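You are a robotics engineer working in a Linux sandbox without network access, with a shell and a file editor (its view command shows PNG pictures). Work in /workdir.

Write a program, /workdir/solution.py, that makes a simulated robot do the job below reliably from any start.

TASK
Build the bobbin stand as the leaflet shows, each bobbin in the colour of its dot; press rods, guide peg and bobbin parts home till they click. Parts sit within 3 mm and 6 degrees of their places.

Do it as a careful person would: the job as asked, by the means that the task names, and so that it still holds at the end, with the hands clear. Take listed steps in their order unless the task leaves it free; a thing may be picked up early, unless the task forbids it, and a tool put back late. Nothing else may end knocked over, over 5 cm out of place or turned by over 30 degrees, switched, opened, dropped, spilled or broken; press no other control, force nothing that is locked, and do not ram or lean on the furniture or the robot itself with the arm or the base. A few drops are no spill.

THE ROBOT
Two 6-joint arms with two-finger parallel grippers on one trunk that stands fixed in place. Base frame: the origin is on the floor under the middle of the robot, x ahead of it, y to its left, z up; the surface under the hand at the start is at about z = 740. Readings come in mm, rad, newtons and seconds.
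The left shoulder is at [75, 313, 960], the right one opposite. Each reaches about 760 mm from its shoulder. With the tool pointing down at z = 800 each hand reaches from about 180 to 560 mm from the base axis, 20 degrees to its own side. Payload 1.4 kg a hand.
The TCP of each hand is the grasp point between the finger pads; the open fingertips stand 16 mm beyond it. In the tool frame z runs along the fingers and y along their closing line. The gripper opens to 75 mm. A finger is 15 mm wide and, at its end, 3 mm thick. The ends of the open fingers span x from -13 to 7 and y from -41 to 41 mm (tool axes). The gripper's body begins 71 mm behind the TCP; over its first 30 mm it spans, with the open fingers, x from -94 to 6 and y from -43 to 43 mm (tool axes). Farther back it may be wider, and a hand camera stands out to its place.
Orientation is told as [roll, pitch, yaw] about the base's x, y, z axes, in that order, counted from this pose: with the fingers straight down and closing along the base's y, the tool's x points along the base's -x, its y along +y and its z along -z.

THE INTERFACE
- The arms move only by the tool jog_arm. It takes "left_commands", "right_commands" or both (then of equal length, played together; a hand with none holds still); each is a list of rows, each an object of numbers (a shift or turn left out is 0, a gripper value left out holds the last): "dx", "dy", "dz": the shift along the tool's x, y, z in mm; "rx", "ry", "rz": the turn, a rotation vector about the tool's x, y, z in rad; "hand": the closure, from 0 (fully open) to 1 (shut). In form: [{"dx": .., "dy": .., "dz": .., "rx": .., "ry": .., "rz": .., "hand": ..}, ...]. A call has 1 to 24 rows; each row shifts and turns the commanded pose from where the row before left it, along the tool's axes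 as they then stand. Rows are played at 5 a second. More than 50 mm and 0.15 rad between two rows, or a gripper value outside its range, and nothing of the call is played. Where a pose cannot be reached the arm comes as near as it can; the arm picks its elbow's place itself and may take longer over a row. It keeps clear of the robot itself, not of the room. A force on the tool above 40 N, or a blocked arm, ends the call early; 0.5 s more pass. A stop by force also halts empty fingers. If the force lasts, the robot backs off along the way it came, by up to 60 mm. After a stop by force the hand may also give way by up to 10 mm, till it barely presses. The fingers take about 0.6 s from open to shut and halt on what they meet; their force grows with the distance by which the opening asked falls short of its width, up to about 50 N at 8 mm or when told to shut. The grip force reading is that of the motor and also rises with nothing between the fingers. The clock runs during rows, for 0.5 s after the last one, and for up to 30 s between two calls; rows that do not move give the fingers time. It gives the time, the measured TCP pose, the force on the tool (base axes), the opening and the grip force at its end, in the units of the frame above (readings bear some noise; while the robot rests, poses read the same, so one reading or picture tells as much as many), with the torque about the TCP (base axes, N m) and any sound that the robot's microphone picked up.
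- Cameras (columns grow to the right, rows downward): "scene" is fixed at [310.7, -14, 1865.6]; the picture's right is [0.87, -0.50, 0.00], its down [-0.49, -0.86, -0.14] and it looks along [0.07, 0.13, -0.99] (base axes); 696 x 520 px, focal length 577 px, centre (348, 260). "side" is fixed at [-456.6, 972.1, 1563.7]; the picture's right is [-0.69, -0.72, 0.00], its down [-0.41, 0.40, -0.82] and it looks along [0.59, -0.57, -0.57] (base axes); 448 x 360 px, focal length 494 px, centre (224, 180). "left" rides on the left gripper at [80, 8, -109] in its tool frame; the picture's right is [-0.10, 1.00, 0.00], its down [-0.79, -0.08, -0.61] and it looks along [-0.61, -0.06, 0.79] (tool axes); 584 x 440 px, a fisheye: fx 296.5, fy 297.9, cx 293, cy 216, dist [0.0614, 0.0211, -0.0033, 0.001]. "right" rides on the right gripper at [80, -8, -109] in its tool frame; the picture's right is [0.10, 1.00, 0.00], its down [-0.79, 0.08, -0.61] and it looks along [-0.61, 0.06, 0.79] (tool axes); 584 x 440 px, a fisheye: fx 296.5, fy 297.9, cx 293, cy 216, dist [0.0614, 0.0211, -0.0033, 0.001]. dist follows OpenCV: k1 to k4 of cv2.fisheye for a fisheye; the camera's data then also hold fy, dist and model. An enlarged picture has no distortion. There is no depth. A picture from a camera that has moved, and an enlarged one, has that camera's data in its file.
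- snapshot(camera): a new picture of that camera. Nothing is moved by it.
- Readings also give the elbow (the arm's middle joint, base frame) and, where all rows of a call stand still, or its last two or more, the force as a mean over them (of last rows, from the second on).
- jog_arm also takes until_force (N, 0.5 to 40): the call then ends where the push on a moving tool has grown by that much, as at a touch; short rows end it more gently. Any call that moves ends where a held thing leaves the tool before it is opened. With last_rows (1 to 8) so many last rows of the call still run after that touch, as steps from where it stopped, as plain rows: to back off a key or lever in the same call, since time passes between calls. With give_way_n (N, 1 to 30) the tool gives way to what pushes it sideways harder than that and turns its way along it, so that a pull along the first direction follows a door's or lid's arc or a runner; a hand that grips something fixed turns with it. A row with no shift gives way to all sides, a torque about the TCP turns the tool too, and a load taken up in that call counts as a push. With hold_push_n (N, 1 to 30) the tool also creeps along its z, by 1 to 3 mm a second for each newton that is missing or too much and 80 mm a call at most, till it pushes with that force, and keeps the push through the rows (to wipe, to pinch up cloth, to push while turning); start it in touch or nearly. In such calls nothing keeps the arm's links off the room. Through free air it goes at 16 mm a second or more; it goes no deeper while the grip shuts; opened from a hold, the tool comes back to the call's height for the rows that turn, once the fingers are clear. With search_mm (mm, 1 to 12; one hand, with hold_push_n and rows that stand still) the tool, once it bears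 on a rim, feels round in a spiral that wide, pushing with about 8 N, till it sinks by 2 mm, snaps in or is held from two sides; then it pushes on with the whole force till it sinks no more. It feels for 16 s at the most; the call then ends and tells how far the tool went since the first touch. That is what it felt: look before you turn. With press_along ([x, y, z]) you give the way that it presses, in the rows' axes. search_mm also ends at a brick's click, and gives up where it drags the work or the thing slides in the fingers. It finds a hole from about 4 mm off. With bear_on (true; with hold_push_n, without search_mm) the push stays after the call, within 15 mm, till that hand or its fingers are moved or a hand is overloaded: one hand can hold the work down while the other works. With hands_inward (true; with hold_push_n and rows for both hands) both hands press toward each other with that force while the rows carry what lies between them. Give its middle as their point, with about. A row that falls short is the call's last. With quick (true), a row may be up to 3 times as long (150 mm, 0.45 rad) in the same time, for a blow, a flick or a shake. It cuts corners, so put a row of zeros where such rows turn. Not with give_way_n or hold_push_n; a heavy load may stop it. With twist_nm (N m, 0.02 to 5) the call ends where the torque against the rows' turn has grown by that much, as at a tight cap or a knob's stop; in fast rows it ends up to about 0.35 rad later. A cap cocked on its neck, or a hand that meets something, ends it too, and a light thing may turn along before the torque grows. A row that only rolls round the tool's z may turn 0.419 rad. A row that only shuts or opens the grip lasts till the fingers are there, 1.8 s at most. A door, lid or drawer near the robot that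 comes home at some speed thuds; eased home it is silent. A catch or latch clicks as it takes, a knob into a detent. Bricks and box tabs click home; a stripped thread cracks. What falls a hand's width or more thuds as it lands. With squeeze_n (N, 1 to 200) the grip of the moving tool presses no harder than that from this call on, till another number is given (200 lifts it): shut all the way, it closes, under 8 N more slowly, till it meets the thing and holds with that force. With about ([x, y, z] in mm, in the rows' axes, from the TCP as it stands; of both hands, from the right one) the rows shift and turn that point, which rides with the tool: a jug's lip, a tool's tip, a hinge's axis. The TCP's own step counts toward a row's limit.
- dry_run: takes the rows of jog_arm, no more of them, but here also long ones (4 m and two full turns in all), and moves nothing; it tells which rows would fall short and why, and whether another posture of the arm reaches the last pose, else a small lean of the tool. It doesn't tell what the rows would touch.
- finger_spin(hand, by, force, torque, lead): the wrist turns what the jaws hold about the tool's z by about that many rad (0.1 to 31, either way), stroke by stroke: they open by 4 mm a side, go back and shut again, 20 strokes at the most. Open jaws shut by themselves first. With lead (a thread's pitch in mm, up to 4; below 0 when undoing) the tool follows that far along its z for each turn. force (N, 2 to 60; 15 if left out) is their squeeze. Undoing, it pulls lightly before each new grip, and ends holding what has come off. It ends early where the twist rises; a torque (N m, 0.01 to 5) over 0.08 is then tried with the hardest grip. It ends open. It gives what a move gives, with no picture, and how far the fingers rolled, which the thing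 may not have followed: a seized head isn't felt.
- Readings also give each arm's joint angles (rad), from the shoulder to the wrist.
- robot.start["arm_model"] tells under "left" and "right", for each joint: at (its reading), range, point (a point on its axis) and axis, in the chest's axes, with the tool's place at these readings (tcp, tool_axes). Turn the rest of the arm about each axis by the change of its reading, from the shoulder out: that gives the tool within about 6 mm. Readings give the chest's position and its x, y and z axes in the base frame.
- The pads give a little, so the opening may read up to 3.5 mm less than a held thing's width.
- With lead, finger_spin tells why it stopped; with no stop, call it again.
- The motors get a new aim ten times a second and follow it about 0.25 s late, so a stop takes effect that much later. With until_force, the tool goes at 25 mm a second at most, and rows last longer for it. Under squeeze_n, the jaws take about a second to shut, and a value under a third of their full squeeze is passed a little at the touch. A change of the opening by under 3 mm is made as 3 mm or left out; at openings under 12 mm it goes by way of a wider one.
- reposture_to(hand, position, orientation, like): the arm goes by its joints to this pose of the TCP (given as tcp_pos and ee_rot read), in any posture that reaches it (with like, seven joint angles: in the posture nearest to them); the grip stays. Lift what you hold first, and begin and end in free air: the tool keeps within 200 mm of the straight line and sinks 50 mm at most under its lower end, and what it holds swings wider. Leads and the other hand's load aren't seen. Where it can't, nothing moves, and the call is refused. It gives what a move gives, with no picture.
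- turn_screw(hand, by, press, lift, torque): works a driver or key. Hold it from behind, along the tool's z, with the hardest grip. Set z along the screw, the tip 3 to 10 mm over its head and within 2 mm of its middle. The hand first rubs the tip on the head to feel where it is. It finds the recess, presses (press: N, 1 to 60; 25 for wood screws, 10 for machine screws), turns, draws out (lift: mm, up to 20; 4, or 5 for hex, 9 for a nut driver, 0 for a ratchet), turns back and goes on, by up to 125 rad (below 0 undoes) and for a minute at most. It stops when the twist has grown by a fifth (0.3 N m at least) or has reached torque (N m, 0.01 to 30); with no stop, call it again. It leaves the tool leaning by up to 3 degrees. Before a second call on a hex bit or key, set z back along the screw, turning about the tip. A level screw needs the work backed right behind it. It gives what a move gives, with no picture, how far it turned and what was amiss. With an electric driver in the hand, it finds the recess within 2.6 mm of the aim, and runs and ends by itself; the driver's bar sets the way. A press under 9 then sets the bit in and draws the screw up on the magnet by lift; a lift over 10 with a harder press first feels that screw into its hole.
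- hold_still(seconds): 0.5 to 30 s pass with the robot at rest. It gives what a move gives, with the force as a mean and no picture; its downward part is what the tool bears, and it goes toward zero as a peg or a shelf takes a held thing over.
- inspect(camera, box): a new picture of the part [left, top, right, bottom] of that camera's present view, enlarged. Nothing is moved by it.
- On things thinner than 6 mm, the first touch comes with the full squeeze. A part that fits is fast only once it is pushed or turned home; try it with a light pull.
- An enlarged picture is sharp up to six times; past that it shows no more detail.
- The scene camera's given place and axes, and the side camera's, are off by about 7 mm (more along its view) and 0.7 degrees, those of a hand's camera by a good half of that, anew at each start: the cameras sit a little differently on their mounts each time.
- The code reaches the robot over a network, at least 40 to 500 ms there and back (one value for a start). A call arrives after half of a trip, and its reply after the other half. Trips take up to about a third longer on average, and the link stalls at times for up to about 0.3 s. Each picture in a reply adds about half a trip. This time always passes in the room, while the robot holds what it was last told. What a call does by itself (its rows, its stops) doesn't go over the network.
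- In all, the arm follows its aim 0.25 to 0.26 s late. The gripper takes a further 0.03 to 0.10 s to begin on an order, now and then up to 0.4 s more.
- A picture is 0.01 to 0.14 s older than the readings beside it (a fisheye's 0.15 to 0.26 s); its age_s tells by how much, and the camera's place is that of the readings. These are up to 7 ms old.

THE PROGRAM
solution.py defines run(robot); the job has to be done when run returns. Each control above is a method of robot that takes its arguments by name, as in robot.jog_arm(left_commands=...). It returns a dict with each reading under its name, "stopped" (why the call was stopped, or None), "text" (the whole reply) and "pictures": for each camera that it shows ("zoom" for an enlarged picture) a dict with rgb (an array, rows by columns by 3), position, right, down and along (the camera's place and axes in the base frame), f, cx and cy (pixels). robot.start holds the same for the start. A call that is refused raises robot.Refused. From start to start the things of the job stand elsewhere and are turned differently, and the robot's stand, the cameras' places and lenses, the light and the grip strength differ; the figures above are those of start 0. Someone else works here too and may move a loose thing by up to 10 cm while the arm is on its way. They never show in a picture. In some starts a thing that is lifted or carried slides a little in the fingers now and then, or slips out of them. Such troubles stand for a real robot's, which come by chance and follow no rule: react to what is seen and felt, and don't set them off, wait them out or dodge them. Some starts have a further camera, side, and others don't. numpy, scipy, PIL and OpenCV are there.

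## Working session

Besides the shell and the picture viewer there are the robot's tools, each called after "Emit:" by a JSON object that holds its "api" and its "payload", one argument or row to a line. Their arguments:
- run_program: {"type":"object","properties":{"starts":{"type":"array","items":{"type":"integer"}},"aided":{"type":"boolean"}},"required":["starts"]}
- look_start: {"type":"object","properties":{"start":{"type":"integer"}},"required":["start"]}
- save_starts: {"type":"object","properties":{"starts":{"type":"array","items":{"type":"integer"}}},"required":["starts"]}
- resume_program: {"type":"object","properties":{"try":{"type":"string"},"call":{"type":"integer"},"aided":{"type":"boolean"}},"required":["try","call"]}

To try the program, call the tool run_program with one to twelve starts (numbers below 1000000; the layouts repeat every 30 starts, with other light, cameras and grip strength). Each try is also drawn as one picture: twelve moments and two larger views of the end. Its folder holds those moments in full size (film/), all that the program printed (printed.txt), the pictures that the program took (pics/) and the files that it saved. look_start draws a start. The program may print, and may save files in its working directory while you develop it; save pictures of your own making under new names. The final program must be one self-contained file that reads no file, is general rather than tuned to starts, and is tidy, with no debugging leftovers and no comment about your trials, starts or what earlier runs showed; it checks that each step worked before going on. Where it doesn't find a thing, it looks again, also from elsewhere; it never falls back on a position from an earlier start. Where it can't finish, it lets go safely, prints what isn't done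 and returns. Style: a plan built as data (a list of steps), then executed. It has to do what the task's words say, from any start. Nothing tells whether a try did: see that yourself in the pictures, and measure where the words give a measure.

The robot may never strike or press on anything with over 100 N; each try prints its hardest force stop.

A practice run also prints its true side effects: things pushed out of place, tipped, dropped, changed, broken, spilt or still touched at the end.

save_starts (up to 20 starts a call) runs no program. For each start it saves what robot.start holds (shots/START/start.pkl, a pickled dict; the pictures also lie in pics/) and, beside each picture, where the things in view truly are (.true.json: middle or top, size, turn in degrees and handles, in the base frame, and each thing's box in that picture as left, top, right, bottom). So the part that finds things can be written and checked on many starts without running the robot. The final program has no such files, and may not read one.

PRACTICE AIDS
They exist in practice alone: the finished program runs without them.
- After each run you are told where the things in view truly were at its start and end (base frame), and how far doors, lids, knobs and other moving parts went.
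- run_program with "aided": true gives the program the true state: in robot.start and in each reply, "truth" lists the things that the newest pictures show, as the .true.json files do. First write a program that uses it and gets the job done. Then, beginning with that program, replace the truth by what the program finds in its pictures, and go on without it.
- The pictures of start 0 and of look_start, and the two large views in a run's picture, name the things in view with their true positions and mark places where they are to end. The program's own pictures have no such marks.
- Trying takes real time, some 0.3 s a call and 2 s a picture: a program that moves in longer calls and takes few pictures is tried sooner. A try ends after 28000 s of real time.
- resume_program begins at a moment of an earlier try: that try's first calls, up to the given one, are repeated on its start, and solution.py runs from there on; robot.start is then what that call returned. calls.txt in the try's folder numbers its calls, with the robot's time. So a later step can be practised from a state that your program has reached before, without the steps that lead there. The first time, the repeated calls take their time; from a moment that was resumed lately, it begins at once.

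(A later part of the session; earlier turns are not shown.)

```bash
cd /workdir && wc -l src/*.py && sed -n 250,300p runs/048_start169/trace.txt | cut -c1-220
```

```text
   165 src/a_geometry.py
   191 src/b_shapes.py
   172 src/c_vision.py
    80 src/d_model.py
   103 src/e_room.py
   210 src/f_arm.py
   167 src/g_find.py
    30 src/gg_yarn.py
   217 src/h_plan.py
    69 src/hh_lies.py
   527 src/i_bench.py
   349 src/j_hands.py
   234 src/k_job.py
  2514 total
   pic 14
settle [ 0.71 -2.66  1.06  0.    0.24  0.07] 2.96
settle [ 1.89 -0.12  0.14  0.01  0.11 -0.07] 1.9
sharpen rod 0.99 0.98 227 [-0.76 -0.2  -0.12 -0.02  0.08  0.  ]
   pic 15
settle [-0.07  0.53 -1.06 -0.05  0.01 -0.02] 1.18
settle [ 1.07  0.28 -0.53  0.01  0.   -0.02] 1.22
settle [ 1.51  0.96 -0.57 -0.17  0.12 -0.15] 1.88
settle [ 0.62  0.46 -0.6  -0.02  0.   -0.09] 0.98
grip 7.1 [ 0.09 -0.5   0.09]
feel 0.6 68 [ 0.36  1.12 -0.25 -0.69 -0.93  0.52]
feel 0.59 69 [ 0.45  0.86 -5.42 -0.53  1.86  0.56]
   pic 16
grope [28. 21. 20. 20. 20. 17.] [  6.39   0.97  -2.68  -0.82 -11.96   0.86]
feel 0.83 69 [  6.09   1.15  -3.15  -0.76 -10.89   0.89]
   pic 17
CHECKPOINT 184 cpu 43
  followed [ -7.   3.  -1.  -2.  -6. -11.]
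  followed [ 2. -3. -4.  3. -6.  9.]
!! 349.4 thud None
CHECKPOINT 190 cpu 44
plank 0.99 210
  plank moved by 0.04
  followed [ 3.  4. -6.  3.  3. -1.]
  followed [ 1. -2.  5. -4.  1. -0.]
  followed [-1. -0. -0.  2.  2.  1.]
  followed [-4.  1.  2. -1. -2. -7.]
  followed [ 4. -8.  6. -2.  0.  7.]
  followed [-1.  4. -4.  2. -1. -1.]
  followed [-2.  0. -6.  4.  0.  1.]
tray 1.1 0.94 520.0 -258.0 254.0
  guess rail 0.94 0.95 [ 543.53 -264.58  757.07] 
  guess rod 1.0 0.85 [ 641.73 -260.75  820.53] 
  guess rod 1.0 0.84 [ 628.11 -308.88  822.03] 
  guess orange core 0.98 0.8 [ 398.81 -167.27  762.49] 
  guess purple core 0.92 0.73 [ 502.65 -152.25  762.24] 
  guess teal core 0.97 0.67 [ 463.09 -303.98  763.13] 
  guess rail 0.62 0.64 [ 533.52 -296.86  756.79] spare
  guess rod 1.0 0.06 [ 655.99 -212.9   821.99] 
  guess rod 1.0 0.05 [ 611.5 -368.9  822.2] 
  guess rod 0.53 0.42 [258.13 189.77 811.62] 
  guess teal core 0.65 0.24 [ 452.05 -316.83  781.39] spare
  guess purple core 0.51 0.36 [ 480.7  -133.24  780.4 ] spare
  guess purple core 0.5 0.36 [ 520.24 -170.43  760.79] spare
  guess rod 0.53 0.3 [269.92 190.26 816.57] 
  guess rod 0.53 0.27 [257.17 192.03 812.83] 
  guess rod 0.53 0.27 [250.87 191.45 818.23] 
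  guess rod 0.53 0.26 [261.54 189.52 814.71] 
  guess rod 0.53 0.25 [272.53 192.3  815.25] 
  guess teal core 0.51 0.26 [ 449.8  -328.85  763.53] spare
  guess rod 0.53 0.22 [269.01 191.27 815.27] 
```

```bash
cd /workdir && cat src/h_plan.py
```

```text
# ------------------------------------------------------- grasps and stances

ROD_TOP, DISC_MIDDLE = 130.0, 14.0
BACK_OFF, HOVER = 50.0, 30.0
Grasp = namedtuple("Grasp", "pose width merit")
Stance = namedtuple("Stance", "score tool opening")
Move = namedtuple("Move", "score arm grasp pick place target")
# A pose of a part, how far it has to go straight up from there, and the force (N) that presses it if this is its seat.
Spot = namedtuple("Spot", "pose rise force", defaults=(0,))


class Kind:
    """A sort of part: its shape, how it may be held, and the turns that leave it unchanged.

    lift is how far it has to rise straight up from where it lies; play is how freely it may roll, pitch and yaw there.
    A part that has righting grasps cannot be taken by the others once it is overturned.
    """

    def __init__(self, name, shape, grasps, righting=(), spins=36, two_ended=False, lift=16, axis=UP, play=(1, 1, 1)):
        self.name, self.shape, self.righting, self.lift, self.axis, self.play = name, shape, righting, lift, axis, play
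        self.height = shape.corners[:, 2].max()
        self.middle = UP * self.height / 2
        self.grasps = [g for g in grasps if PALM.gap(apply(g.pose, shape.skin), 9) > 5]
        turns = [flat(0, 0, 0, a) for a in np.arange(spins) * 2 * np.pi / spins]
        self.flip = pose(rot(EX * np.pi), 2 * self.middle)
        self.turns = np.array(turns + [self.flip @ T for T in turns if two_ended])

    def probe(self, at, mm, turn):
        """A body to be aligned with a part that lies within about mm and turn degrees of the pose at."""
        return Body(self.shape, at, spread(mm, np.multiply(turn, self.play), rot(UP * heading(at[:3, 0]))), self.middle)


def hinged(height, turn):
    """A turn of a part about a point of its axis."""
    return shift(0, 0, height) @ pose(rot(np.asarray(turn, float))) @ shift(0, 0, -height)


def grasp(tilt, contact, at, width, merit):
    """The upright part's point at is held at the pads' point contact, the tool leaning by tilt degrees."""
    upright = pose(tool_pose((0, 0, 0), 0, np.radians(tilt))[:3, :3].T, contact)
    return Grasp(upright @ shift(*-np.asarray(at, float)), width, merit)


def end_grasps(length, contact, merit):
    """Grasps of a lying part between its two ends."""
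    return [Grasp(pose(rot(EX * a), contact) @ shift(0, 0, -length / 2), length, merit)
            for a in (np.pi / 2, -np.pi / 2)]


def tip_drop(tilt, contact):
    """How far the fingertips reach below the contact point of a tool that leans by tilt degrees."""
    down = np.sin(np.radians(tilt)) * EX + np.cos(np.radians(tilt)) * UP
    return ((FINGER.corners - contact) @ down).max()


def boss_grasps(width):
    """Grasps of the boss on top of a disc, with the fingertips just above the disc."""
    contacts = [(tilt, np.array([3.5 if tilt > 25 else 1.0, 0, 13]))
                for tilt in (-35, -25, -15, 0, 15, 25, 35, 42, 49, 55, 62)]
    return [grasp(tilt, c, UP * (19 + tip_drop(tilt, c)), width, -(tilt / 70) ** 2) for tilt, c in contacts]


TILTS = (-60, -50, -40, -25, -10, 10, 25, 35, 45, 55, 62, 70)
CROSSWISE = (-120, -105, -90, -75, 80, 90, 105, 120, 130, 140)
ROD_GRASPS = [grasp(t, (0, 0, 4), UP * h, 8, -h / 150 - ((t - 35) / 60) ** 2)
              for t in TILTS for h in (60, 80, 105, 130)]
ROD_GRASPS += [grasp(t, (x, 0, 13.5), UP * h, 8, -2) for h in (74, 110)
               for t, x in ((62, -3), (70, -3), (90, 1), (-75, 5), (-60, 5), (-50, 5))]
CORE_GRASPS = [grasp(t, (0, 0, 6), UP * h, 33, -((t - 20) / 90) ** 2 - h / 100) for t in TILTS for h in (35, 48)]
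CORE_GRASPS += [grasp(t, (0, 0, z), UP * h, 33, -1 - (z + h) / 50)
                for t in (-75, 80, 90) for z in (6, 11) for h in (35, 56)]
CORE_GRASPS += [grasp(t, (0, 0, 8), UP * h, 33, -2.5) for t in (-150, -125, -100, 110, 135, 160) for h in (22, 35)]
CORE_GRASPS += end_grasps(70, (0, 0, 4), -3)
PEG_GRASPS = [grasp(t, c, UP * (h + tip_drop(t, c)), 18, merit) for t in TILTS for h, merit in ((16, 0), (44, -1))
              for c in [np.array([-4.0, 0, 8] if t > 0 else [1.0, 0, 11])]]
PEG_GRASPS += [grasp(t, (1 + 2 * (t > 110), 0, z), UP * h, 18, merit - (z - 11) / 4)
               for t in CROSSWISE for z in (11, 13.5) for h, merit in ((21, 0), (54, -1))]
PEG_GRASPS += end_grasps(61, (1, 0, 10), -1.5) + end_grasps(61, (3, 0, 12), -2)
RIM_GRASPS = [grasp(t, (1, 0, 9), UP * DISC_MIDDLE, 60, 0) for t in range(90, 271, 9)]
RAIL_GRASPS = [grasp(t, (1, 0, 8), (x, 0, 3 + tip_drop(t, (1, 0, 8))), 22, -(x / 70) ** 2 - (t / 70) ** 2)
               for t in (-35, -20, 0, 15, 30, 45, 55) for x in range(-88, 89, 22)]
ROLLS = [hinged(10, EX * roll) for roll in degrees(0, 360, 90)]
ROLLED_GRASPS = [Grasp(g.pose @ shift(0, 0, -8) @ roll, width, g.merit) for g in RAIL_GRASPS if g.merit > -0.6
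                 for roll, width in zip(ROLLS[1:], (20, 22, 20))]

PEG_KIND = Kind("guide peg", PEG, PEG_GRASPS)
ROD_KIND = Kind("rod", ROD, ROD_GRASPS, two_ended=True, lift=66)
WHORL_KIND = Kind("whorl", WHORL, boss_grasps(15.6), RIM_GRASPS)
CORE_KIND = Kind("core", CORE, CORE_GRASPS)
END_KIND = Kind("end", END, boss_grasps(24.4), RIM_GRASPS, lift=22)
RAIL_KIND = Kind("rail", RAIL, RAIL_GRASPS, ROLLED_GRASPS, spins=2, axis=EX, play=(0.05, 0.4, 0.6))


class Planner:
    """Finds how a part gets from where it lies to its seat, by way of a resting place if need be."""

    def __init__(self, bench, clutter, kind, holds):
        self.bench, self.clutter, self.kind, self.holds = bench, clutter, kind, holds

    def stance(self, arm, hold, spot):
        """The best way for an arm to hold a part at a spot, or None."""
        tools = spot.pose @ self.kind.turns @ inv(hold.pose)
        leans = np.abs(tools[:, 2, 1])
        gaps = (tools[:, 2, :3] @ fingers(FINGER.corners, hold.width).T).min(1) + tools[:, 2, 3] - self.clutter.floor
        possible = (leans < (0.9 if self.kind is RAIL_KIND else 0.6)) & (gaps > 0)
        if not possible.any():
            return None
        tools, leans, gaps = tools[possible], leans[possible], gaps[possible]
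        lifts = np.linspace(0, spot.rise, int(spot.rise / 25) + 2)
        paths = np.stack([shift(0, 0, up) @ tools for up in lifts]
                         + [tools @ shift(0, 0, -BACK_OFF * k) for k in (0.5, 1)], 1)
        postures = arm.model.rough(paths)
        room = leeway(postures).min(1)
        wring = np.nan_to_num((postures[:, 0, 4] - np.pi / 2) ** 2 + 0.3 * postures[:, 0, 5] ** 2)
        hopes = 6 * np.minimum(room - 0.35, 0) - 0.3 * wring - 8 * leans ** 2
        for flop in self.bench.flops:
            hopes -= 1.5 * np.exp(-(((tools - flop) / (0.5, 0.5, 0.5, 40)) ** 2).sum((1, 2)))
        best = None
        for i in sorted(np.flatnonzero(room > 0.06), key=lambda i: -hopes[i]):
            for spare, cost in ((24, 0), (14, 0.3), (8, 0.8)):
                if best and hopes[i] - cost <= best.score:
                    break
                opening = min(hold.width + spare, 75)
                slack = 6.0 * (gaps[i] - leans[i] * (opening - hold.width) / 2 > -1)
                for k, T in enumerate(paths[i]):
                    if slack > 0:
                        slack = self.clutter.slack(arm.model, T, hold.width if 0 < k < len(lifts) else opening,
                                                   enough=slack, graze=9)
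                score = hopes[i] - cost - 1.5 * (1 - slack / 6) ** 2
                if slack > 0 and spot.force:
                    foot = hold.pose[:3, 3]
                    score -= ramp(self.bench.room_to_press(arm, tools[i], foot, 0.85 * spot.force), 3, -15) * 2
                    score -= ramp(arm.model.give(postures[i, 0], foot, 0.7 * spot.force), 210, 290) * 1.5
                if slack > 0 and (not best or score > best.score):
                    best = Stance(score, tools[i], opening)
        return best

    def stances(self, spot, among=None):
        """The stance for each of the holds that has one at a spot."""
        lowest = apply(spot.pose, self.kind.shape.corners)[:, 2].min()
        self.clutter.floor = min(self.bench.support(apply(spot.pose, self.kind.middle)[:2]), TRAY, lowest)
        found = {i: self.stance(*self.holds[i], spot) for i in (range(len(self.holds)) if among is None else among)}
        return {i: s for i, s in found.items() if s}

    def ease(self, stances):
        return max((s.score + self.holds[i][1].merit for i, s in stances.items()), default=-np.inf)

    def move(self, picks, places, target):
        moves = [Move(self.holds[i][1].merit + picks[i].score + places[i].score,
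                      *self.holds[i], picks[i], places[i], target)
                 for i in picks.keys() & places.keys()]
        return max(moves, key=lambda m: m.score, default=None)

    def direct(self, picks, target):
        return self.move(picks, self.stances(target, picks), target)

    def to_rest(self, picks, rests):
        """The best move to one of the first resting places that can be reached, or None; upright and low is best."""
        moves = filter(None, (self.direct(picks, rest) for rest in rests))
        return max(itertools.islice(moves, 16), default=None,
                   key=lambda m: m.score + 5 * m.target.pose[2, 2] - m.target.pose[2, 3] / 12)

    def by_rest(self, picks, seat, rests):
        """The move to the best resting place, scored with the move from there to the seat, or None."""
        places, best = self.stances(seat), None
        if not (picks and places):
            return None
        ideal = self.ease(picks) + self.ease(places)
        for count, rest in enumerate(rests):
            if best and best.score > ideal - 0.5 - count / 10:
                break
            first = self.direct(picks, rest)
            second = first and self.direct(places, rest)
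            if second and (not best or first.score + second.score > best.score):
                best = first._replace(score=first.score + second.score)
        return best

    def first_move(self, picks, seat, rests):
        """The first move on the best way to the seat, or None."""
        move = self.direct(picks, seat)
        if move and move.score > -4.5:
            return move
        detour = self.by_rest(picks, seat, rests)
        return detour if not move or detour and detour.score - 1 > move.score else move


def viewpoints(arm, target, distances, elevations, count=4000):
    """Tool poses within easy reach whose camera looks past the fingers at the target."""
    low, high = np.transpose([distances, np.radians(elevations), (-np.pi, np.pi), (0.08, 0.36), (-0.35, 0.35)])
    distance, elevation, azimuth, above, aside = np.random.default_rng(0).uniform(low, high, (count, 5)).T
    sight = np.c_[np.cos(elevation) * np.cos(azimuth), np.cos(elevation) * np.sin(azimuth), -np.sin(elevation)]
    angles = np.c_[azimuth + aside, elevation + above - np.pi / 2]
    tools = np.tile(np.eye(4), (count, 1, 1))
    tools[:, :3, :3] = Rotation.from_euler("ZY", angles).as_matrix() @ FINGERS_DOWN
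    tools[:, :3, 3] = target - sight * distance[:, None] - tools[:, :3, :3] @ arm.model.mount[:3, 3]
    return tools[leeway(arm.model.rough(tools)) > 0.2]


def parking(arm):
    """Tool poses on an arm's own side, the handiest first."""
    spots = itertools.product((310, 230), (310, 390, 470), (1010, 1100, 1190), (0, 0.6, 1.2), (0.45, 1.0))
    tools = np.array([tool_pose((x, y * arm.side, z), yaw * arm.side, tilt) for x, y, z, yaw, tilt in spots])
    postures = arm.model.rough(tools)
    order = np.argsort(norm(postures - postures[0], axis=1))
    return tools[order][leeway(postures[order]) > 0.15]


def in_sight(arm, T, points, bodies=()):
    """Which of the points the hand's camera sees with the tool at T."""
    camera = T @ arm.model.mount
    seen = arm.lens.shows(arm.lens.project(points, camera), 15)
    for body in (Body(gripper_shape(round(arm.width)), T), *bodies):
        if seen.any():
            seen &= ~body.hides(camera[:3, 3], points, 1.0)
    return seen
```

```bash
cd /workdir && cat src/k_job.py
```

```text
# ------------------------------------------------------------------- the job

# A step seats one part: seat is the place of its foot on the plank, gates are the heights of the
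# rims that the foot has to pass on its way down, and force (N) is the most that it is pressed with.
# A keyed part clicks only when it is turned the right way.
Step = namedtuple("Step", "kind colour seat gates force clicks keyed", defaults=(32, True, False))
PLAN = [
    Step(PEG_KIND, None, PEG_HOLE - 13 * UP, [0]),
    *(Step(ROD_KIND, None, hole - 18 * UP, [0]) for hole in ROD_HOLES),
    *(Step(WHORL_KIND, colour, hole, [ROD_TOP], force=8, clicks=False) for colour, hole in zip(COLOURS, ROD_HOLES)),
    *(Step(CORE_KIND, colour, hole + 18 * UP, [ROD_TOP, 28]) for colour, hole in zip(COLOURS, ROD_HOLES)),
    *(Step(END_KIND, colour, hole + 78 * UP, [ROD_TOP, 88], keyed=True) for colour, hole in zip(COLOURS, ROD_HOLES)),
    Step(RAIL_KIND, None, ROD_HOLES[1] + 118 * UP, [ROD_TOP], force=10, clicks=False),
]
Errand = namedtuple("Errand", "step part move")
MOVES_PER_STEP, PATIENCE = 14, 9000


def suits(part, step):
    return part.kind is step.kind and part.colour == step.colour


class Job:
    """Works through the plan, one errand of a hand at a time."""

    def __init__(self, robot):
        self.bench = Bench(Rig(robot), [Part(step.kind, step.colour) for step in PLAN])
        self.todo, self.unclicked, self.errand, self.stance, self.setbacks = list(PLAN), [], None, None, 0

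    def seat(self, step):
        return Spot(self.bench.plank.pose @ shift(*step.seat), step.gates[0] - step.seat[2] + HOVER, step.force)

    def prepare(self):
        """Finds the plank, lets each arm learn its errors on it, and takes stock of the trays."""
        bench = self.bench
        persist(bench.find_plank)
        persist(bench.find_leaflet)
        for arm in bench.arms:
            persist(bench.calibrate, arm)
            persist(bench.survey, arm)

    def work(self):
        moves = 0
        while self.todo:
            if moves == MOVES_PER_STEP or self.bench.rig.time > PATIENCE:
                raise Trouble("too many attempts have failed")
            left = len(self.todo)
            try:
                self.advance()
            except Trouble as trouble:
                print(f"Trying again: {trouble}.")
                trace("TROUBLE", trouble)  #dev
                persist(self.recover)
            moves = moves + 1 if len(self.todo) == left else 0

    def advance(self):
        """Takes a part unless one is in hand, and brings it to its seat or to a resting place."""
        self.stance = None
        self.bench.find_plank()
        if not self.errand:
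            errand = step, part, move = self.choose()
            trace("===", str(part), move.arm.name, move.score, tilt_of(move.pick.tool), tilt_of(move.place.tool), "seat" if move.target.force else "rest", self.bench.rig.reply["time"])  #dev
            self.errand, self.stance, self.setbacks = errand, move.pick, 0
            Hand(self.bench, move.arm).take(part, move, 0 if self.threaded(part.pose, step) else part.kind.lift)
            checkpoint(self)  #dev
        step, part, move = self.errand
        hand, target = Hand(self.bench, move.arm), self.seat(step) if move.target.force else move.target
        if self.threaded(hand.where(), step):
            self.fit(hand, step, move.pick._replace(tool=move.arm.tool))
        else:
            place = self.stance = self.place_for(move, target)
            if not place or self.setbacks > 2:
                self.put_aside(hand)
            elif target.force:
                self.fit(hand, step, place)
            else:
                hand.set_down(place.tool, place.opening, part.kind.lift)
        self.errand = None
        checkpoint(self)  #dev

    def choose(self):
        """The next errand: a part on its way to a seat of the present stage, or one that is in the way of it."""
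        bench, kind = self.bench, self.todo[0].kind
        side = next(SIDES[name] for name, tray in TRAYS.items() if kind in tray.kinds)
        stage = sorted((s for s in self.todo if s.kind is kind),
                       key=lambda s: -norm(self.seat(s).pose[:3, 3] - column(side)))
        for part in bench.loose():
            if part.kind is kind and part.lost:
                seats = [self.seat(s).pose for s in stage if suits(part, s)]
                seats = [seat for seat in seats if norm(seat[:2, 3] - part.whereabouts) < 60]
                bench.hunt(part, [Part(kind, part.colour, shift(0, 0, up) @ seat) for seat in seats for up in (0, 9)])
        pairs = [(step, part) for step in stage for part in bench.loose() if suits(part, step) and not part.lost]
        if not pairs:
            raise Trouble(f"the {Part(kind, stage[0].colour)} is not to be found")
        pairs.sort(key=lambda pair: not self.threaded(pair[1].pose, pair[0]))
        for step, part in pairs:
            if kind is CORE_KIND and not part.oriented and not self.threaded(part.pose, step):
                bench.orient(part)
            planner = bench.planner(part)
            if self.threaded(part.pose, step):
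                picks = planner.stances(Spot(part.pose, 14, step.force))
                move = planner.move(picks, picks, self.seat(step))
            elif part.overturned:
                move = planner.to_rest(planner.stances(part.spot), bench.rests(part))
            else:
                move = planner.first_move(planner.stances(part.spot), self.seat(step), bench.rests(part))
            if move:
                return Errand(step, part, move)
        for _, part in pairs:
            for blocker in bench.blockers(part):
                step, planner = next(s for s in self.todo if suits(blocker, s)), bench.planner(blocker)
                move = planner.by_rest(planner.stances(blocker.spot), self.seat(step), bench.rests(blocker, part))
                if move:
                    return Errand(step, blocker, move)
        pairs[0][1].lost = True
        raise Trouble(f"there is no way to take the {pairs[0][1]}")

    def threaded(self, at, step):
        """Whether a part with the pose at already stands on the axis of a step's seat."""
        ends = apply(inv(self.seat(step).pose) @ at, [(0, 0, 0), 2 * step.kind.middle])
        return norm(ends[:, :2], axis=1).max() < 9 and ends[:, 2].min() < step.gates[0] - step.seat[2] - 2

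    def place_for(self, move, target):
        """The planned stance at the target, or a new one after a setback, a slide of the part or a move of the seat."""
        arm = move.arm
        changes = untwist(inv(move.grasp.pose) @ arm.load.pose), untwist(inv(move.target.pose) @ target.pose)
        if not self.setbacks and all(norm(change[:3]) < 4 and norm(change[3:]) < 0.1 for change in changes):
            return move.place._replace(tool=move.place.tool @ move.grasp.pose @ inv(arm.load.pose))
        return self.bench.planner(arm.held, holder=arm).stances(target).get(0)

    def guide(self, hand, step, near):
        """A guide to that pose of the held part on its seat which is most like a given one."""
        seated = self.seat(step).pose @ step.kind.turns
        return Guide(hand, step, min(seated, key=lambda T: norm(T[:3, :3] - near[:3, :3])))

    def fit(self, hand, step, place):
        """Seats the part in a hand, lets go of it and checks that it sits right."""
        part, guide = hand.arm.held, self.guide(hand, step, place.tool @ hand.arm.load.pose)
        try:
            if not self.threaded(hand.where(), step):
                guide.hover()
            guide.lead()
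        finally:
            if guide.clicked:
                self.tick_off(step, part, guide.goal(0))
        part.pose, part.views = guide.goal(0), []
        hand.release(place.opening)
        if not guide.clicked:
            guide.verify()
            self.tick_off(step, part, part.pose)
            self.unclicked += [part] * step.clicks
        print("seated", part, guide.clicked, round(self.bench.rig.time))  #dev

    def tick_off(self, step, part, at):
        part.pose, part.seated = at, True
        self.todo = [other for other in self.todo if other is not step]

    def put_aside(self, hand):
        """Sets a held part down on a free spot, or lets it go as close above one as the hand can get."""
        arm, part = hand.arm, hand.arm.held
        planner = self.bench.planner(part, holder=arm)
        for up, lies in itertools.product((0, 10, 25, 50, 90), (None, poised(part.kind, hand.where()[:3, :3], [3]))):
            for rest in self.bench.rests(part, lies=lies):
                place = planner.stances(rest._replace(pose=shift(0, 0, up) @ rest.pose)).get(0)
                if place:
                    hand.set_down(place.tool, place.opening, part.kind.lift)
                    part.pose, part.lost = rest.pose, True
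                    return
        raise Trouble(f"there is no place to set the {part} down")

    def recover(self):
        """Notes which stance did not work, and frees the hand from a part that has slipped out or is on the stand."""
        self.setbacks += 1
        if self.stance:
            self.bench.flops.append(self.stance.tool)
        if not self.errand:
            return
        step, part, move = self.errand
        arm, hand = move.arm, Hand(self.bench, move.arm)
        with contextlib.suppress(Trouble):
            self.bench.park(arm.other)
        if arm.held and part.seated:
            arm.straight(arm.tool, step=5)
            hand.release(arm.width + 14)
        elif arm.held and arm.width < 3:
            part.near, part.pose, part.lost = hand.where()[:2, 3], None, True
            hand.release(20)
        elif arm.held:
            self.guide(hand, step, hand.where()).break_off()
        if not arm.held:
            self.errand = None

    def stand_clear(self):
        """Sets down whatever is still held and takes both hands away."""
        for arm in self.bench.arms:
            with contextlib.suppress(Trouble):
                if arm.held:
                    persist(self.put_aside, Hand(self.bench, arm))
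        for arm in self.bench.arms:
            with contextlib.suppress(Trouble):
                persist(self.bench.park, arm)
            if not arm.held:
                arm.open(75)


def persist(action, *arguments):
    """Does something, trying up to three times."""
    for tries_left in (2, 1, 0):
        try:
            return action(*arguments)
        except Trouble as trouble:
            trace("TROUBLE", trouble)  #dev
            if not tries_left:
                raise
            print(f"Trying again: {trouble}.")


def run(robot):
    job = Job(robot)
    try:
        job.prepare()
        checkpoint(job)  #dev
        job.work()
    except Trouble as trouble:
        print(f"Giving up: {trouble}.")
    job.stand_clear()
    for step in job.todo:
        print(f"Not done: the {Part(step.kind, step.colour)} is not fitted.")
    for part in job.unclicked:
        print(f"Not done: the {part} is in its place but has not clicked.")
    if not job.todo and not job.unclicked:
        print("The bobbin stand is built.")
```

```bash
cd /workdir && cat src/j_hands.py
```

```text
# --------------------------------------------------- taking and fitting parts

PECKS = np.r_[[(0, 0), (0, 0)], ring(1.1, n=3), ring(2.0, n=4)]
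STAR = np.r_[[(0, 0)], ring(1, n=6)[[0, 3, 1, 4, 2, 5]], [(0, 0)]] @ np.eye(2, 3)
STROKE, TURNING_HEIGHT, LIGHT_PUSH = 0.52, 5.0, 2.0
ALONG_PADS = np.array([1, 0, 1, 0, 1, 0])


class Hand:
    """What an arm does with a part."""

    def __init__(self, bench, arm):
        self.bench, self.arm = bench, arm

    def where(self):
        """The held part's pose by the arm's readings."""
        return self.arm.tool @ self.arm.load.pose

    def take(self, part, move, rise):
        arm, bench = self.arm, self.bench
        part.pose, hold = move.pick.tool @ move.grasp.pose, inv(move.grasp.pose)
        bench.set_fingers(arm, move.pick.opening)
        bench.make_room(arm, move.pick.tool, shift(0, 0, rise) @ move.pick.tool)
        ready = move.pick.tool @ shift(0, 0, -BACK_OFF)
        bench.travel(arm, ready)
        self.make_sure(part, hold)
        try:
            self.approach(part, hold)
            arm.open(0)
            trace("grip", arm.width, arm.force)  #dev
            if not -5 < arm.width - move.grasp.width < 3:
                raise Trouble(f"the grip on the {part} is {arm.width:.0f} mm wide")
        except Trouble:
            part.lost = True
            arm.open(move.pick.opening)
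            arm.straight(ready, step=8)
            raise
        off_hold = untwist(inv(arm.tool) @ part.pose @ hold) * ALONG_PADS
        arm.held, arm.load = part, Load(part.shape, twist(off_hold) @ move.grasp.pose)
        check(arm.straight(shift(0, 0, rise) @ arm.tool, step=5))
        self.feel()

    def make_sure(self, part, hold):
        """Checks from nearby that a part and those around it lie as they did when the hold was planned."""
        planned = part.pose
        match = self.bench.relocate(self.arm, part)
        if norm(untwist(inv(planned) @ part.pose)[3:]) > 0.12 or leeway(self.arm.model.rough(part.pose @ hold)) < 0.03:
            part.lost = match < 0.6
            raise Trouble(f"the {part} lies otherwise than it seemed")

    def approach(self, part, hold):
        """Brings the open fingers around a part, looking again as they get nearer."""
        arm = self.arm
        arm.settle(part.pose @ hold @ shift(0, 0, -24), 2.0)
        self.bench.sharpen(arm, part, 2, 3)
        arm.settle(part.pose @ hold @ shift(0, 0, -9), 1.3)
        arm.settle(part.pose @ hold, 1.0, tries=4)

    def feel(self):
        """Finds how the held part sits in the fingers."""
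        self.check_grip()
        best = self.inspect(self.where())
        if best.match < 0.5 or evidence(best) < 22:
            best = max(best, self.inspect(self.grope()), key=evidence)
        if evidence(best) > 22:
            self.arm.load = Load(best.shape, inv(self.arm.tool) @ best.pose)

    def probe(self, at, mm, turn):
        """A body for the held part, which may have slid and pivoted between the pads."""
        latitude = spread((mm, 0.7, mm), (1.5, turn, 1.5), self.arm.tool[:3, :3])
        return Body(self.arm.load.shape, at, latitude, apply(inv(at), self.arm.tool[:3, 3]))

    def inspect(self, at):
        """The held part as an enlarged picture shows it near the pose at."""
        view, probes = self.arm.look(apply(at, self.arm.load.shape.corners)), []
        for wide in (1, 3):
            probes.append(self.probe(at, 2 * wide, 4 * wide))
            align([view], probes[-1:], reaches=(16 + 8 * wide, 8, 3, 2), search=True)
            trace("feel", probes[-1].match, probes[-1].seen, deg(untwist(inv(self.arm.tool) @ probes[-1].pose @ inv(self.arm.load.pose))))  #dev
            if probes[-1].match > 0.65:
                break
        best = max(probes, key=lambda probe: probe.match - 0.08 * probes.index(probe))
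        best = slid([view], self.arm.held.kind, best, at)
        show("feel", [view], [best])  #dev
        return best

    def grope(self):
        """The likeliest pose of a held part that has shifted far between the pads."""
        arm, view = self.arm, self.arm.look()
        shifts = itertools.product((-14, 0, 14), (-14, 0, 14), degrees(-45, 46, 15))
        probes = [self.probe(arm.tool @ shift(x, 0, z) @ hinged(10, EY * turn) @ arm.load.pose, 5, 6)
                  for x, z, turn in shifts]
        for probe in probes:
            align([view], [probe], reaches=(18, 5, 2), search=True)
        trace("grope", np.sort([evidence(p) for p in probes])[::-1][:6].round(), deg(untwist(inv(arm.tool) @ max(probes, key=evidence).pose @ inv(arm.load.pose))))  #dev
        return max(probes, key=evidence).pose

    def check_grip(self):
        if self.arm.width < 3:
            raise Trouble(f"the {self.arm.held} has slipped from the fingers")

    def set_down(self, tool, opening, rise):
        """Lets go of the held part at a pose of the tool."""
        arm, part = self.arm, self.arm.held
        self.bench.make_room(arm, tool)
        self.bench.travel(arm, shift(0, 0, rise) @ tool)
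        self.check_grip()
        arm.straight(shift(0, 0, -2.5) @ tool, step=4, rest=1)
        part.pose, part.lost, part.views = tool @ arm.load.pose, part.overturned, []
        self.release(opening)

    def release(self, opening):
        arm = self.arm
        arm.open(opening)
        arm.held = arm.load = None
        check(arm.straight(arm.tool @ shift(0, 0, -12), step=4))
        check(arm.straight(arm.tool @ shift(0, 0, 12 - BACK_OFF), step=12))


class Guide:
    """Leads a held part down onto its seat. Heights count from the seat."""

    def __init__(self, hand, step, planned):
        self.hand, self.bench, self.arm, self.part = hand, hand.bench, hand.arm, hand.arm.held
        self.step, self.planned, self.gates = step, planned, [gate - step.seat[2] for gate in step.gates]
        self.foot = UP * self.part.kind.height * (planned[2, 2] < 0)
        self.feet = self.foot + np.outer((-88, 88) if self.part.kind is RAIL_KIND else (0,), EX)
        self.seat, self.clicks, self.way, self.force = apply(planned, self.foot), self.arm.rig.clicks, 0, 0
        self.part.pose = planned

    @property
    def clicked(self):
        return self.arm.rig.clicks > self.clicks

    def goal(self, height, aside=(0, 0)):
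        turn = self.planned[:3, :3]
        if self.part.kind is not RAIL_KIND:
            turn = swing(self.part.pose[:3, 2], self.planned[:3, 2]) @ self.part.pose[:3, :3]
        return pose(turn, self.seat + (*aside, height) - turn @ self.foot)

    def tool(self, height, aside=(0, 0)):
        return self.goal(height, aside) @ inv(self.arm.load.pose)

    def offset(self):
        """Where the foot is, counted from the seat."""
        return apply(self.hand.where(), self.foot) - self.seat

    def height(self):
        return self.offset()[2]

    def passes(self, height):
        """The poses that the tool will pass or aim at from a height on."""
        arm, home = self.arm, self.tool(0)
        strained = arm.model.strained(arm.posture(home), apply(arm.load.pose, self.foot), -0.8 * self.step.force * UP)
        way_down = [self.tool(h) for h in np.linspace(height, 0, int(height / 45) + 2)]
        return [*way_down, arm.model.tool(strained), home @ shift(0, 0, -BACK_OFF)]

    def hover(self):
        top = self.tool(self.gates[0] + HOVER)
        self.bench.make_room(self.arm, *self.passes(self.gates[0] + HOVER))
        self.bench.travel(self.arm, top)
        self.hand.feel()

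    def watch(self, height):
        """Has the other hand look at where the foot comes to a height."""
        across = 12 * unit(self.arm.tool[:3, 0] * (1, 1, 0))
        mouths = apply(self.goal(height), self.feet)
        points = np.array([mouth + side * across + up * UP for mouth in mouths
                           for side in (-1, 1) for up in (2, 12, 24)])
        self.bench.watch(self.arm.other, points, self.passes(height + 4))

    def look(self, height):
        """Measures with both hands' cameras where the part is in the fingers and over the stand."""
        arm = self.arm
        for again in (False, True):
            if again:
                self.hand.feel()
            self.hand.check_grip()
            focus = np.r_[apply(self.hand.where(), self.part.shape.corners), apply(self.goal(height - 20), self.feet)]
            probe = self.bench.measure(self.part, self.hand.where(), focus)
            if probe.match > 0.45:
                break
        else:
            raise Trouble(f"the {self.part} is not to be seen in the fingers")
        trace("  in hand", deg(untwist(inv(arm.tool) @ probe.pose @ inv(arm.load.pose))))  #dev
        self.part.pose, arm.load = probe.pose, Load(probe.shape, inv(arm.tool) @ probe.pose)
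        trace("  offset", apply(probe.pose, self.feet) - apply(self.planned, self.feet), np.degrees(probe.pose[:2, 2]))  #dev

    def sink(self, height):
        """Goes down to a height, looking again whenever the part meets with resistance."""
        for _ in range(5):
            if (self.height() < height + 4
                    or not self.arm.straight(self.tool(height), step=12, until_force=12)["stopped"]):
                return
            self.look(self.height())
        raise Trouble(f"the {self.part} catches on its way down")

    def thread(self, height):
        """Brings the foot past a rim at a height, pecking round about if it catches."""
        arm = self.arm
        self.watch(height)
        if height + 12 < self.height() < height + HOVER + 10:
            self.look(height)
        self.sink(height + 6)
        for attempt, aside in enumerate(PECKS):
            if attempt % 2 == 0 or attempt == 1:
                self.look(height)
            arm.settle(self.tool(height + 2.5, aside), 1.0 if height == self.gates[0] else 1.8,
                       apply(arm.load.pose, self.feet))
            if self.dip(height, aside):
                return
            check(arm.straight(self.tool(height + 5, self.offset()[:2]), self.tool(height + 5, aside), step=4))
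        raise Trouble(f"the {self.part} does not go in")

    def astray(self):
        return norm(self.offset()[:2]) > 7.5

    def dip(self, rim, aside):
        """Tries to get the foot past a rim, gently at first and then with a growing push; tells whether it did."""
        for depth in (4, 8):
            check(self.arm.straight(self.tool(rim - depth, aside), step=1.5))
            trace("  dip", rim - depth, self.height(), self.arm.force)  #dev
            if self.height() > rim - 1.5:
                break
        if self.height() > rim - 5:
            for force, sway in ((1.5, 2), (5, 2), (8, 2.5)):
                if self.height() > rim - 5 and not self.clicked and not self.astray():
                    self.bear(force, sway, aside)
            self.ease()
        return self.height() < rim - 4 and not self.astray() or self.clicked

    def bear(self, force, sway=0.0, aside=None):
        """Pushes the foot straight down, and sways it to all sides meanwhile (both in N)."""
        arm, offset = self.arm, self.offset()
        tool, foot = self.tool(offset[2], offset[:2] if aside is None else aside), apply(arm.load.pose, self.foot)
        if force > self.force and norm(offset[:2]) > 12:
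            raise Trouble(f"the {self.part} is not over its place")
        if force > self.force and self.bench.room_to_press(arm, tool, foot, force) < 0:
            raise Trouble(f"there is no room to press the {self.part}")
        self.force = force
        check(arm.push(tool, foot, *((sway * STAR if sway else np.zeros((1, 3))) - force * UP)))
        trace("  bear", force, sway, self.offset(), arm.force, self.clicked)  #dev

    def ease(self):
        while self.force > LIGHT_PUSH:
            self.bear(max(self.force - 8, LIGHT_PUSH))

    def press(self, sway, probing):
        """Pushes the part home with a growing force and eases off; when probing, only if it stands proud at first."""
        check(self.arm.straight(self.tool(max(self.height() - 12, 0)), step=3, rest=1))
        for force in range(4, self.step.force + 1, 4):
            if self.clicked or force == 8 and probing and self.height() < 2.2:
                break
            self.bear(force, sway * (force <= 8))
        self.ease()

    def about(self, turn):
        return shift(*self.seat) @ flat(0, 0, 0, turn) @ shift(*-self.seat)

    def free_turn(self, way):
        """How far the hand can go round the seat one way."""
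        clutter, model = self.bench.clutter(), self.arm.model
        for turn in np.linspace(0, 2 * STROKE, 9):
            tools = [self.about(way * (turn + STROKE / 4)) @ self.tool(height) for height in (0, TURNING_HEIGHT)]
            if any(leeway(model.rough(T)) < 0.08 or clutter.slack(model, T, self.arm.width + 14, enough=2) < 1
                   for T in tools):
                break
        return turn

    def orbit(self, turn, height):
        self.part.pose = self.about(turn) @ self.part.pose
        check(self.arm.straight(self.tool(height), step=6))

    def turn_on(self):
        """Raises the part a little and turns it on, from a new grip farther back if the hand has no room."""
        arm, rooms = self.arm, {way: self.free_turn(way) for way in (1, -1)}
        way = self.way = self.way or max(rooms, key=rooms.get)
        back = min(rooms[-way], STROKE) * (rooms[way] < 0.45 * STROKE)
        ahead = min(back + rooms[way], STROKE)
        trace("  turn on", rooms[1], rooms[-1], way, back, ahead)  #dev
        self.bench.make_room(arm, *(self.about(way * turn) @ self.tool(0)
                                    for turn in np.linspace(-back, max(ahead - back, 0), 5)))
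        if back:
            arm.open(arm.width + 14)
            try:
                self.orbit(-way * back, self.height())
                arm.settle(self.tool(0), 1.5)
            finally:
                arm.open(0)
            self.hand.feel()
        check(arm.straight(self.tool(TURNING_HEIGHT), step=3))
        self.orbit(way * ahead, TURNING_HEIGHT)
        self.watch(0)
        self.look(0)

    def lead(self):
        """Threads the part and presses it home. A keyed part that sinks in without a click is turned till it takes."""
        jams, turns, proud = 0, 0, False
        for attempt in itertools.count():
            for gate in self.gates:
                if self.height() > gate - 2.5:
                    self.thread(gate)
            if self.height() > 20:
                self.watch(0)
                self.sink(12)
                self.look(0)
            self.press(sway=1.5 * proud * jams, probing=self.step.keyed and not proud)
            if self.clicked:
                return
            self.look(0)
            proud = self.height() > 1.5
            jams += proud
            if jams == 3:
                break
            if proud:
                continue
            if self.step.keyed and turns < 6:
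                turns += 1
                self.turn_on()
            elif attempt or not self.step.clicks:
                return
        if self.height() > 2:
            raise Trouble(f"the {self.part} does not go home")

    def verify(self):
        """Checks by sight that a part which has been let go sits on its seat."""
        part, home = self.part, self.part.pose
        probe = self.bench.measure(part, home, apply(home, part.shape.corners))
        miss = norm(apply(probe.pose, self.feet) - apply(home, self.feet), axis=1).max()
        trace("verify", str(part), probe.match, miss, np.degrees(angle(probe.pose[:3, 2], home[:3, 2])))  #dev
        if probe.match < 0.4 or miss > 2.6 or angle(probe.pose[:3, 2], home[:3, 2]) > 0.09:
            part.pose, part.lost = probe.pose, probe.match < 0.4
            raise Trouble(f"the {part} does not sit in its place")

    def break_off(self):
        """Lifts a part that is barely in clear of the stand; one that is threaded is lowered and let go."""
        arm, top = self.arm, self.gates[0]
        if norm(self.offset()[:2]) > 15 or self.height() > top + 12:
            return
        deep = self.height() < top - 9 and not self.astray()
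        with contextlib.suppress(Trouble):
            arm.straight(arm.tool, step=5)
            arm.straight(shift(0, 0, (0 if deep else top + 15) - self.height()) @ arm.tool,
                         step=5, until_force=8 if deep else 15)
        if self.height() < top - 2:
            self.part.pose, self.part.lost, self.part.views = self.hand.where(), self.height() > 12, []
            self.hand.release(arm.width + 14)
```

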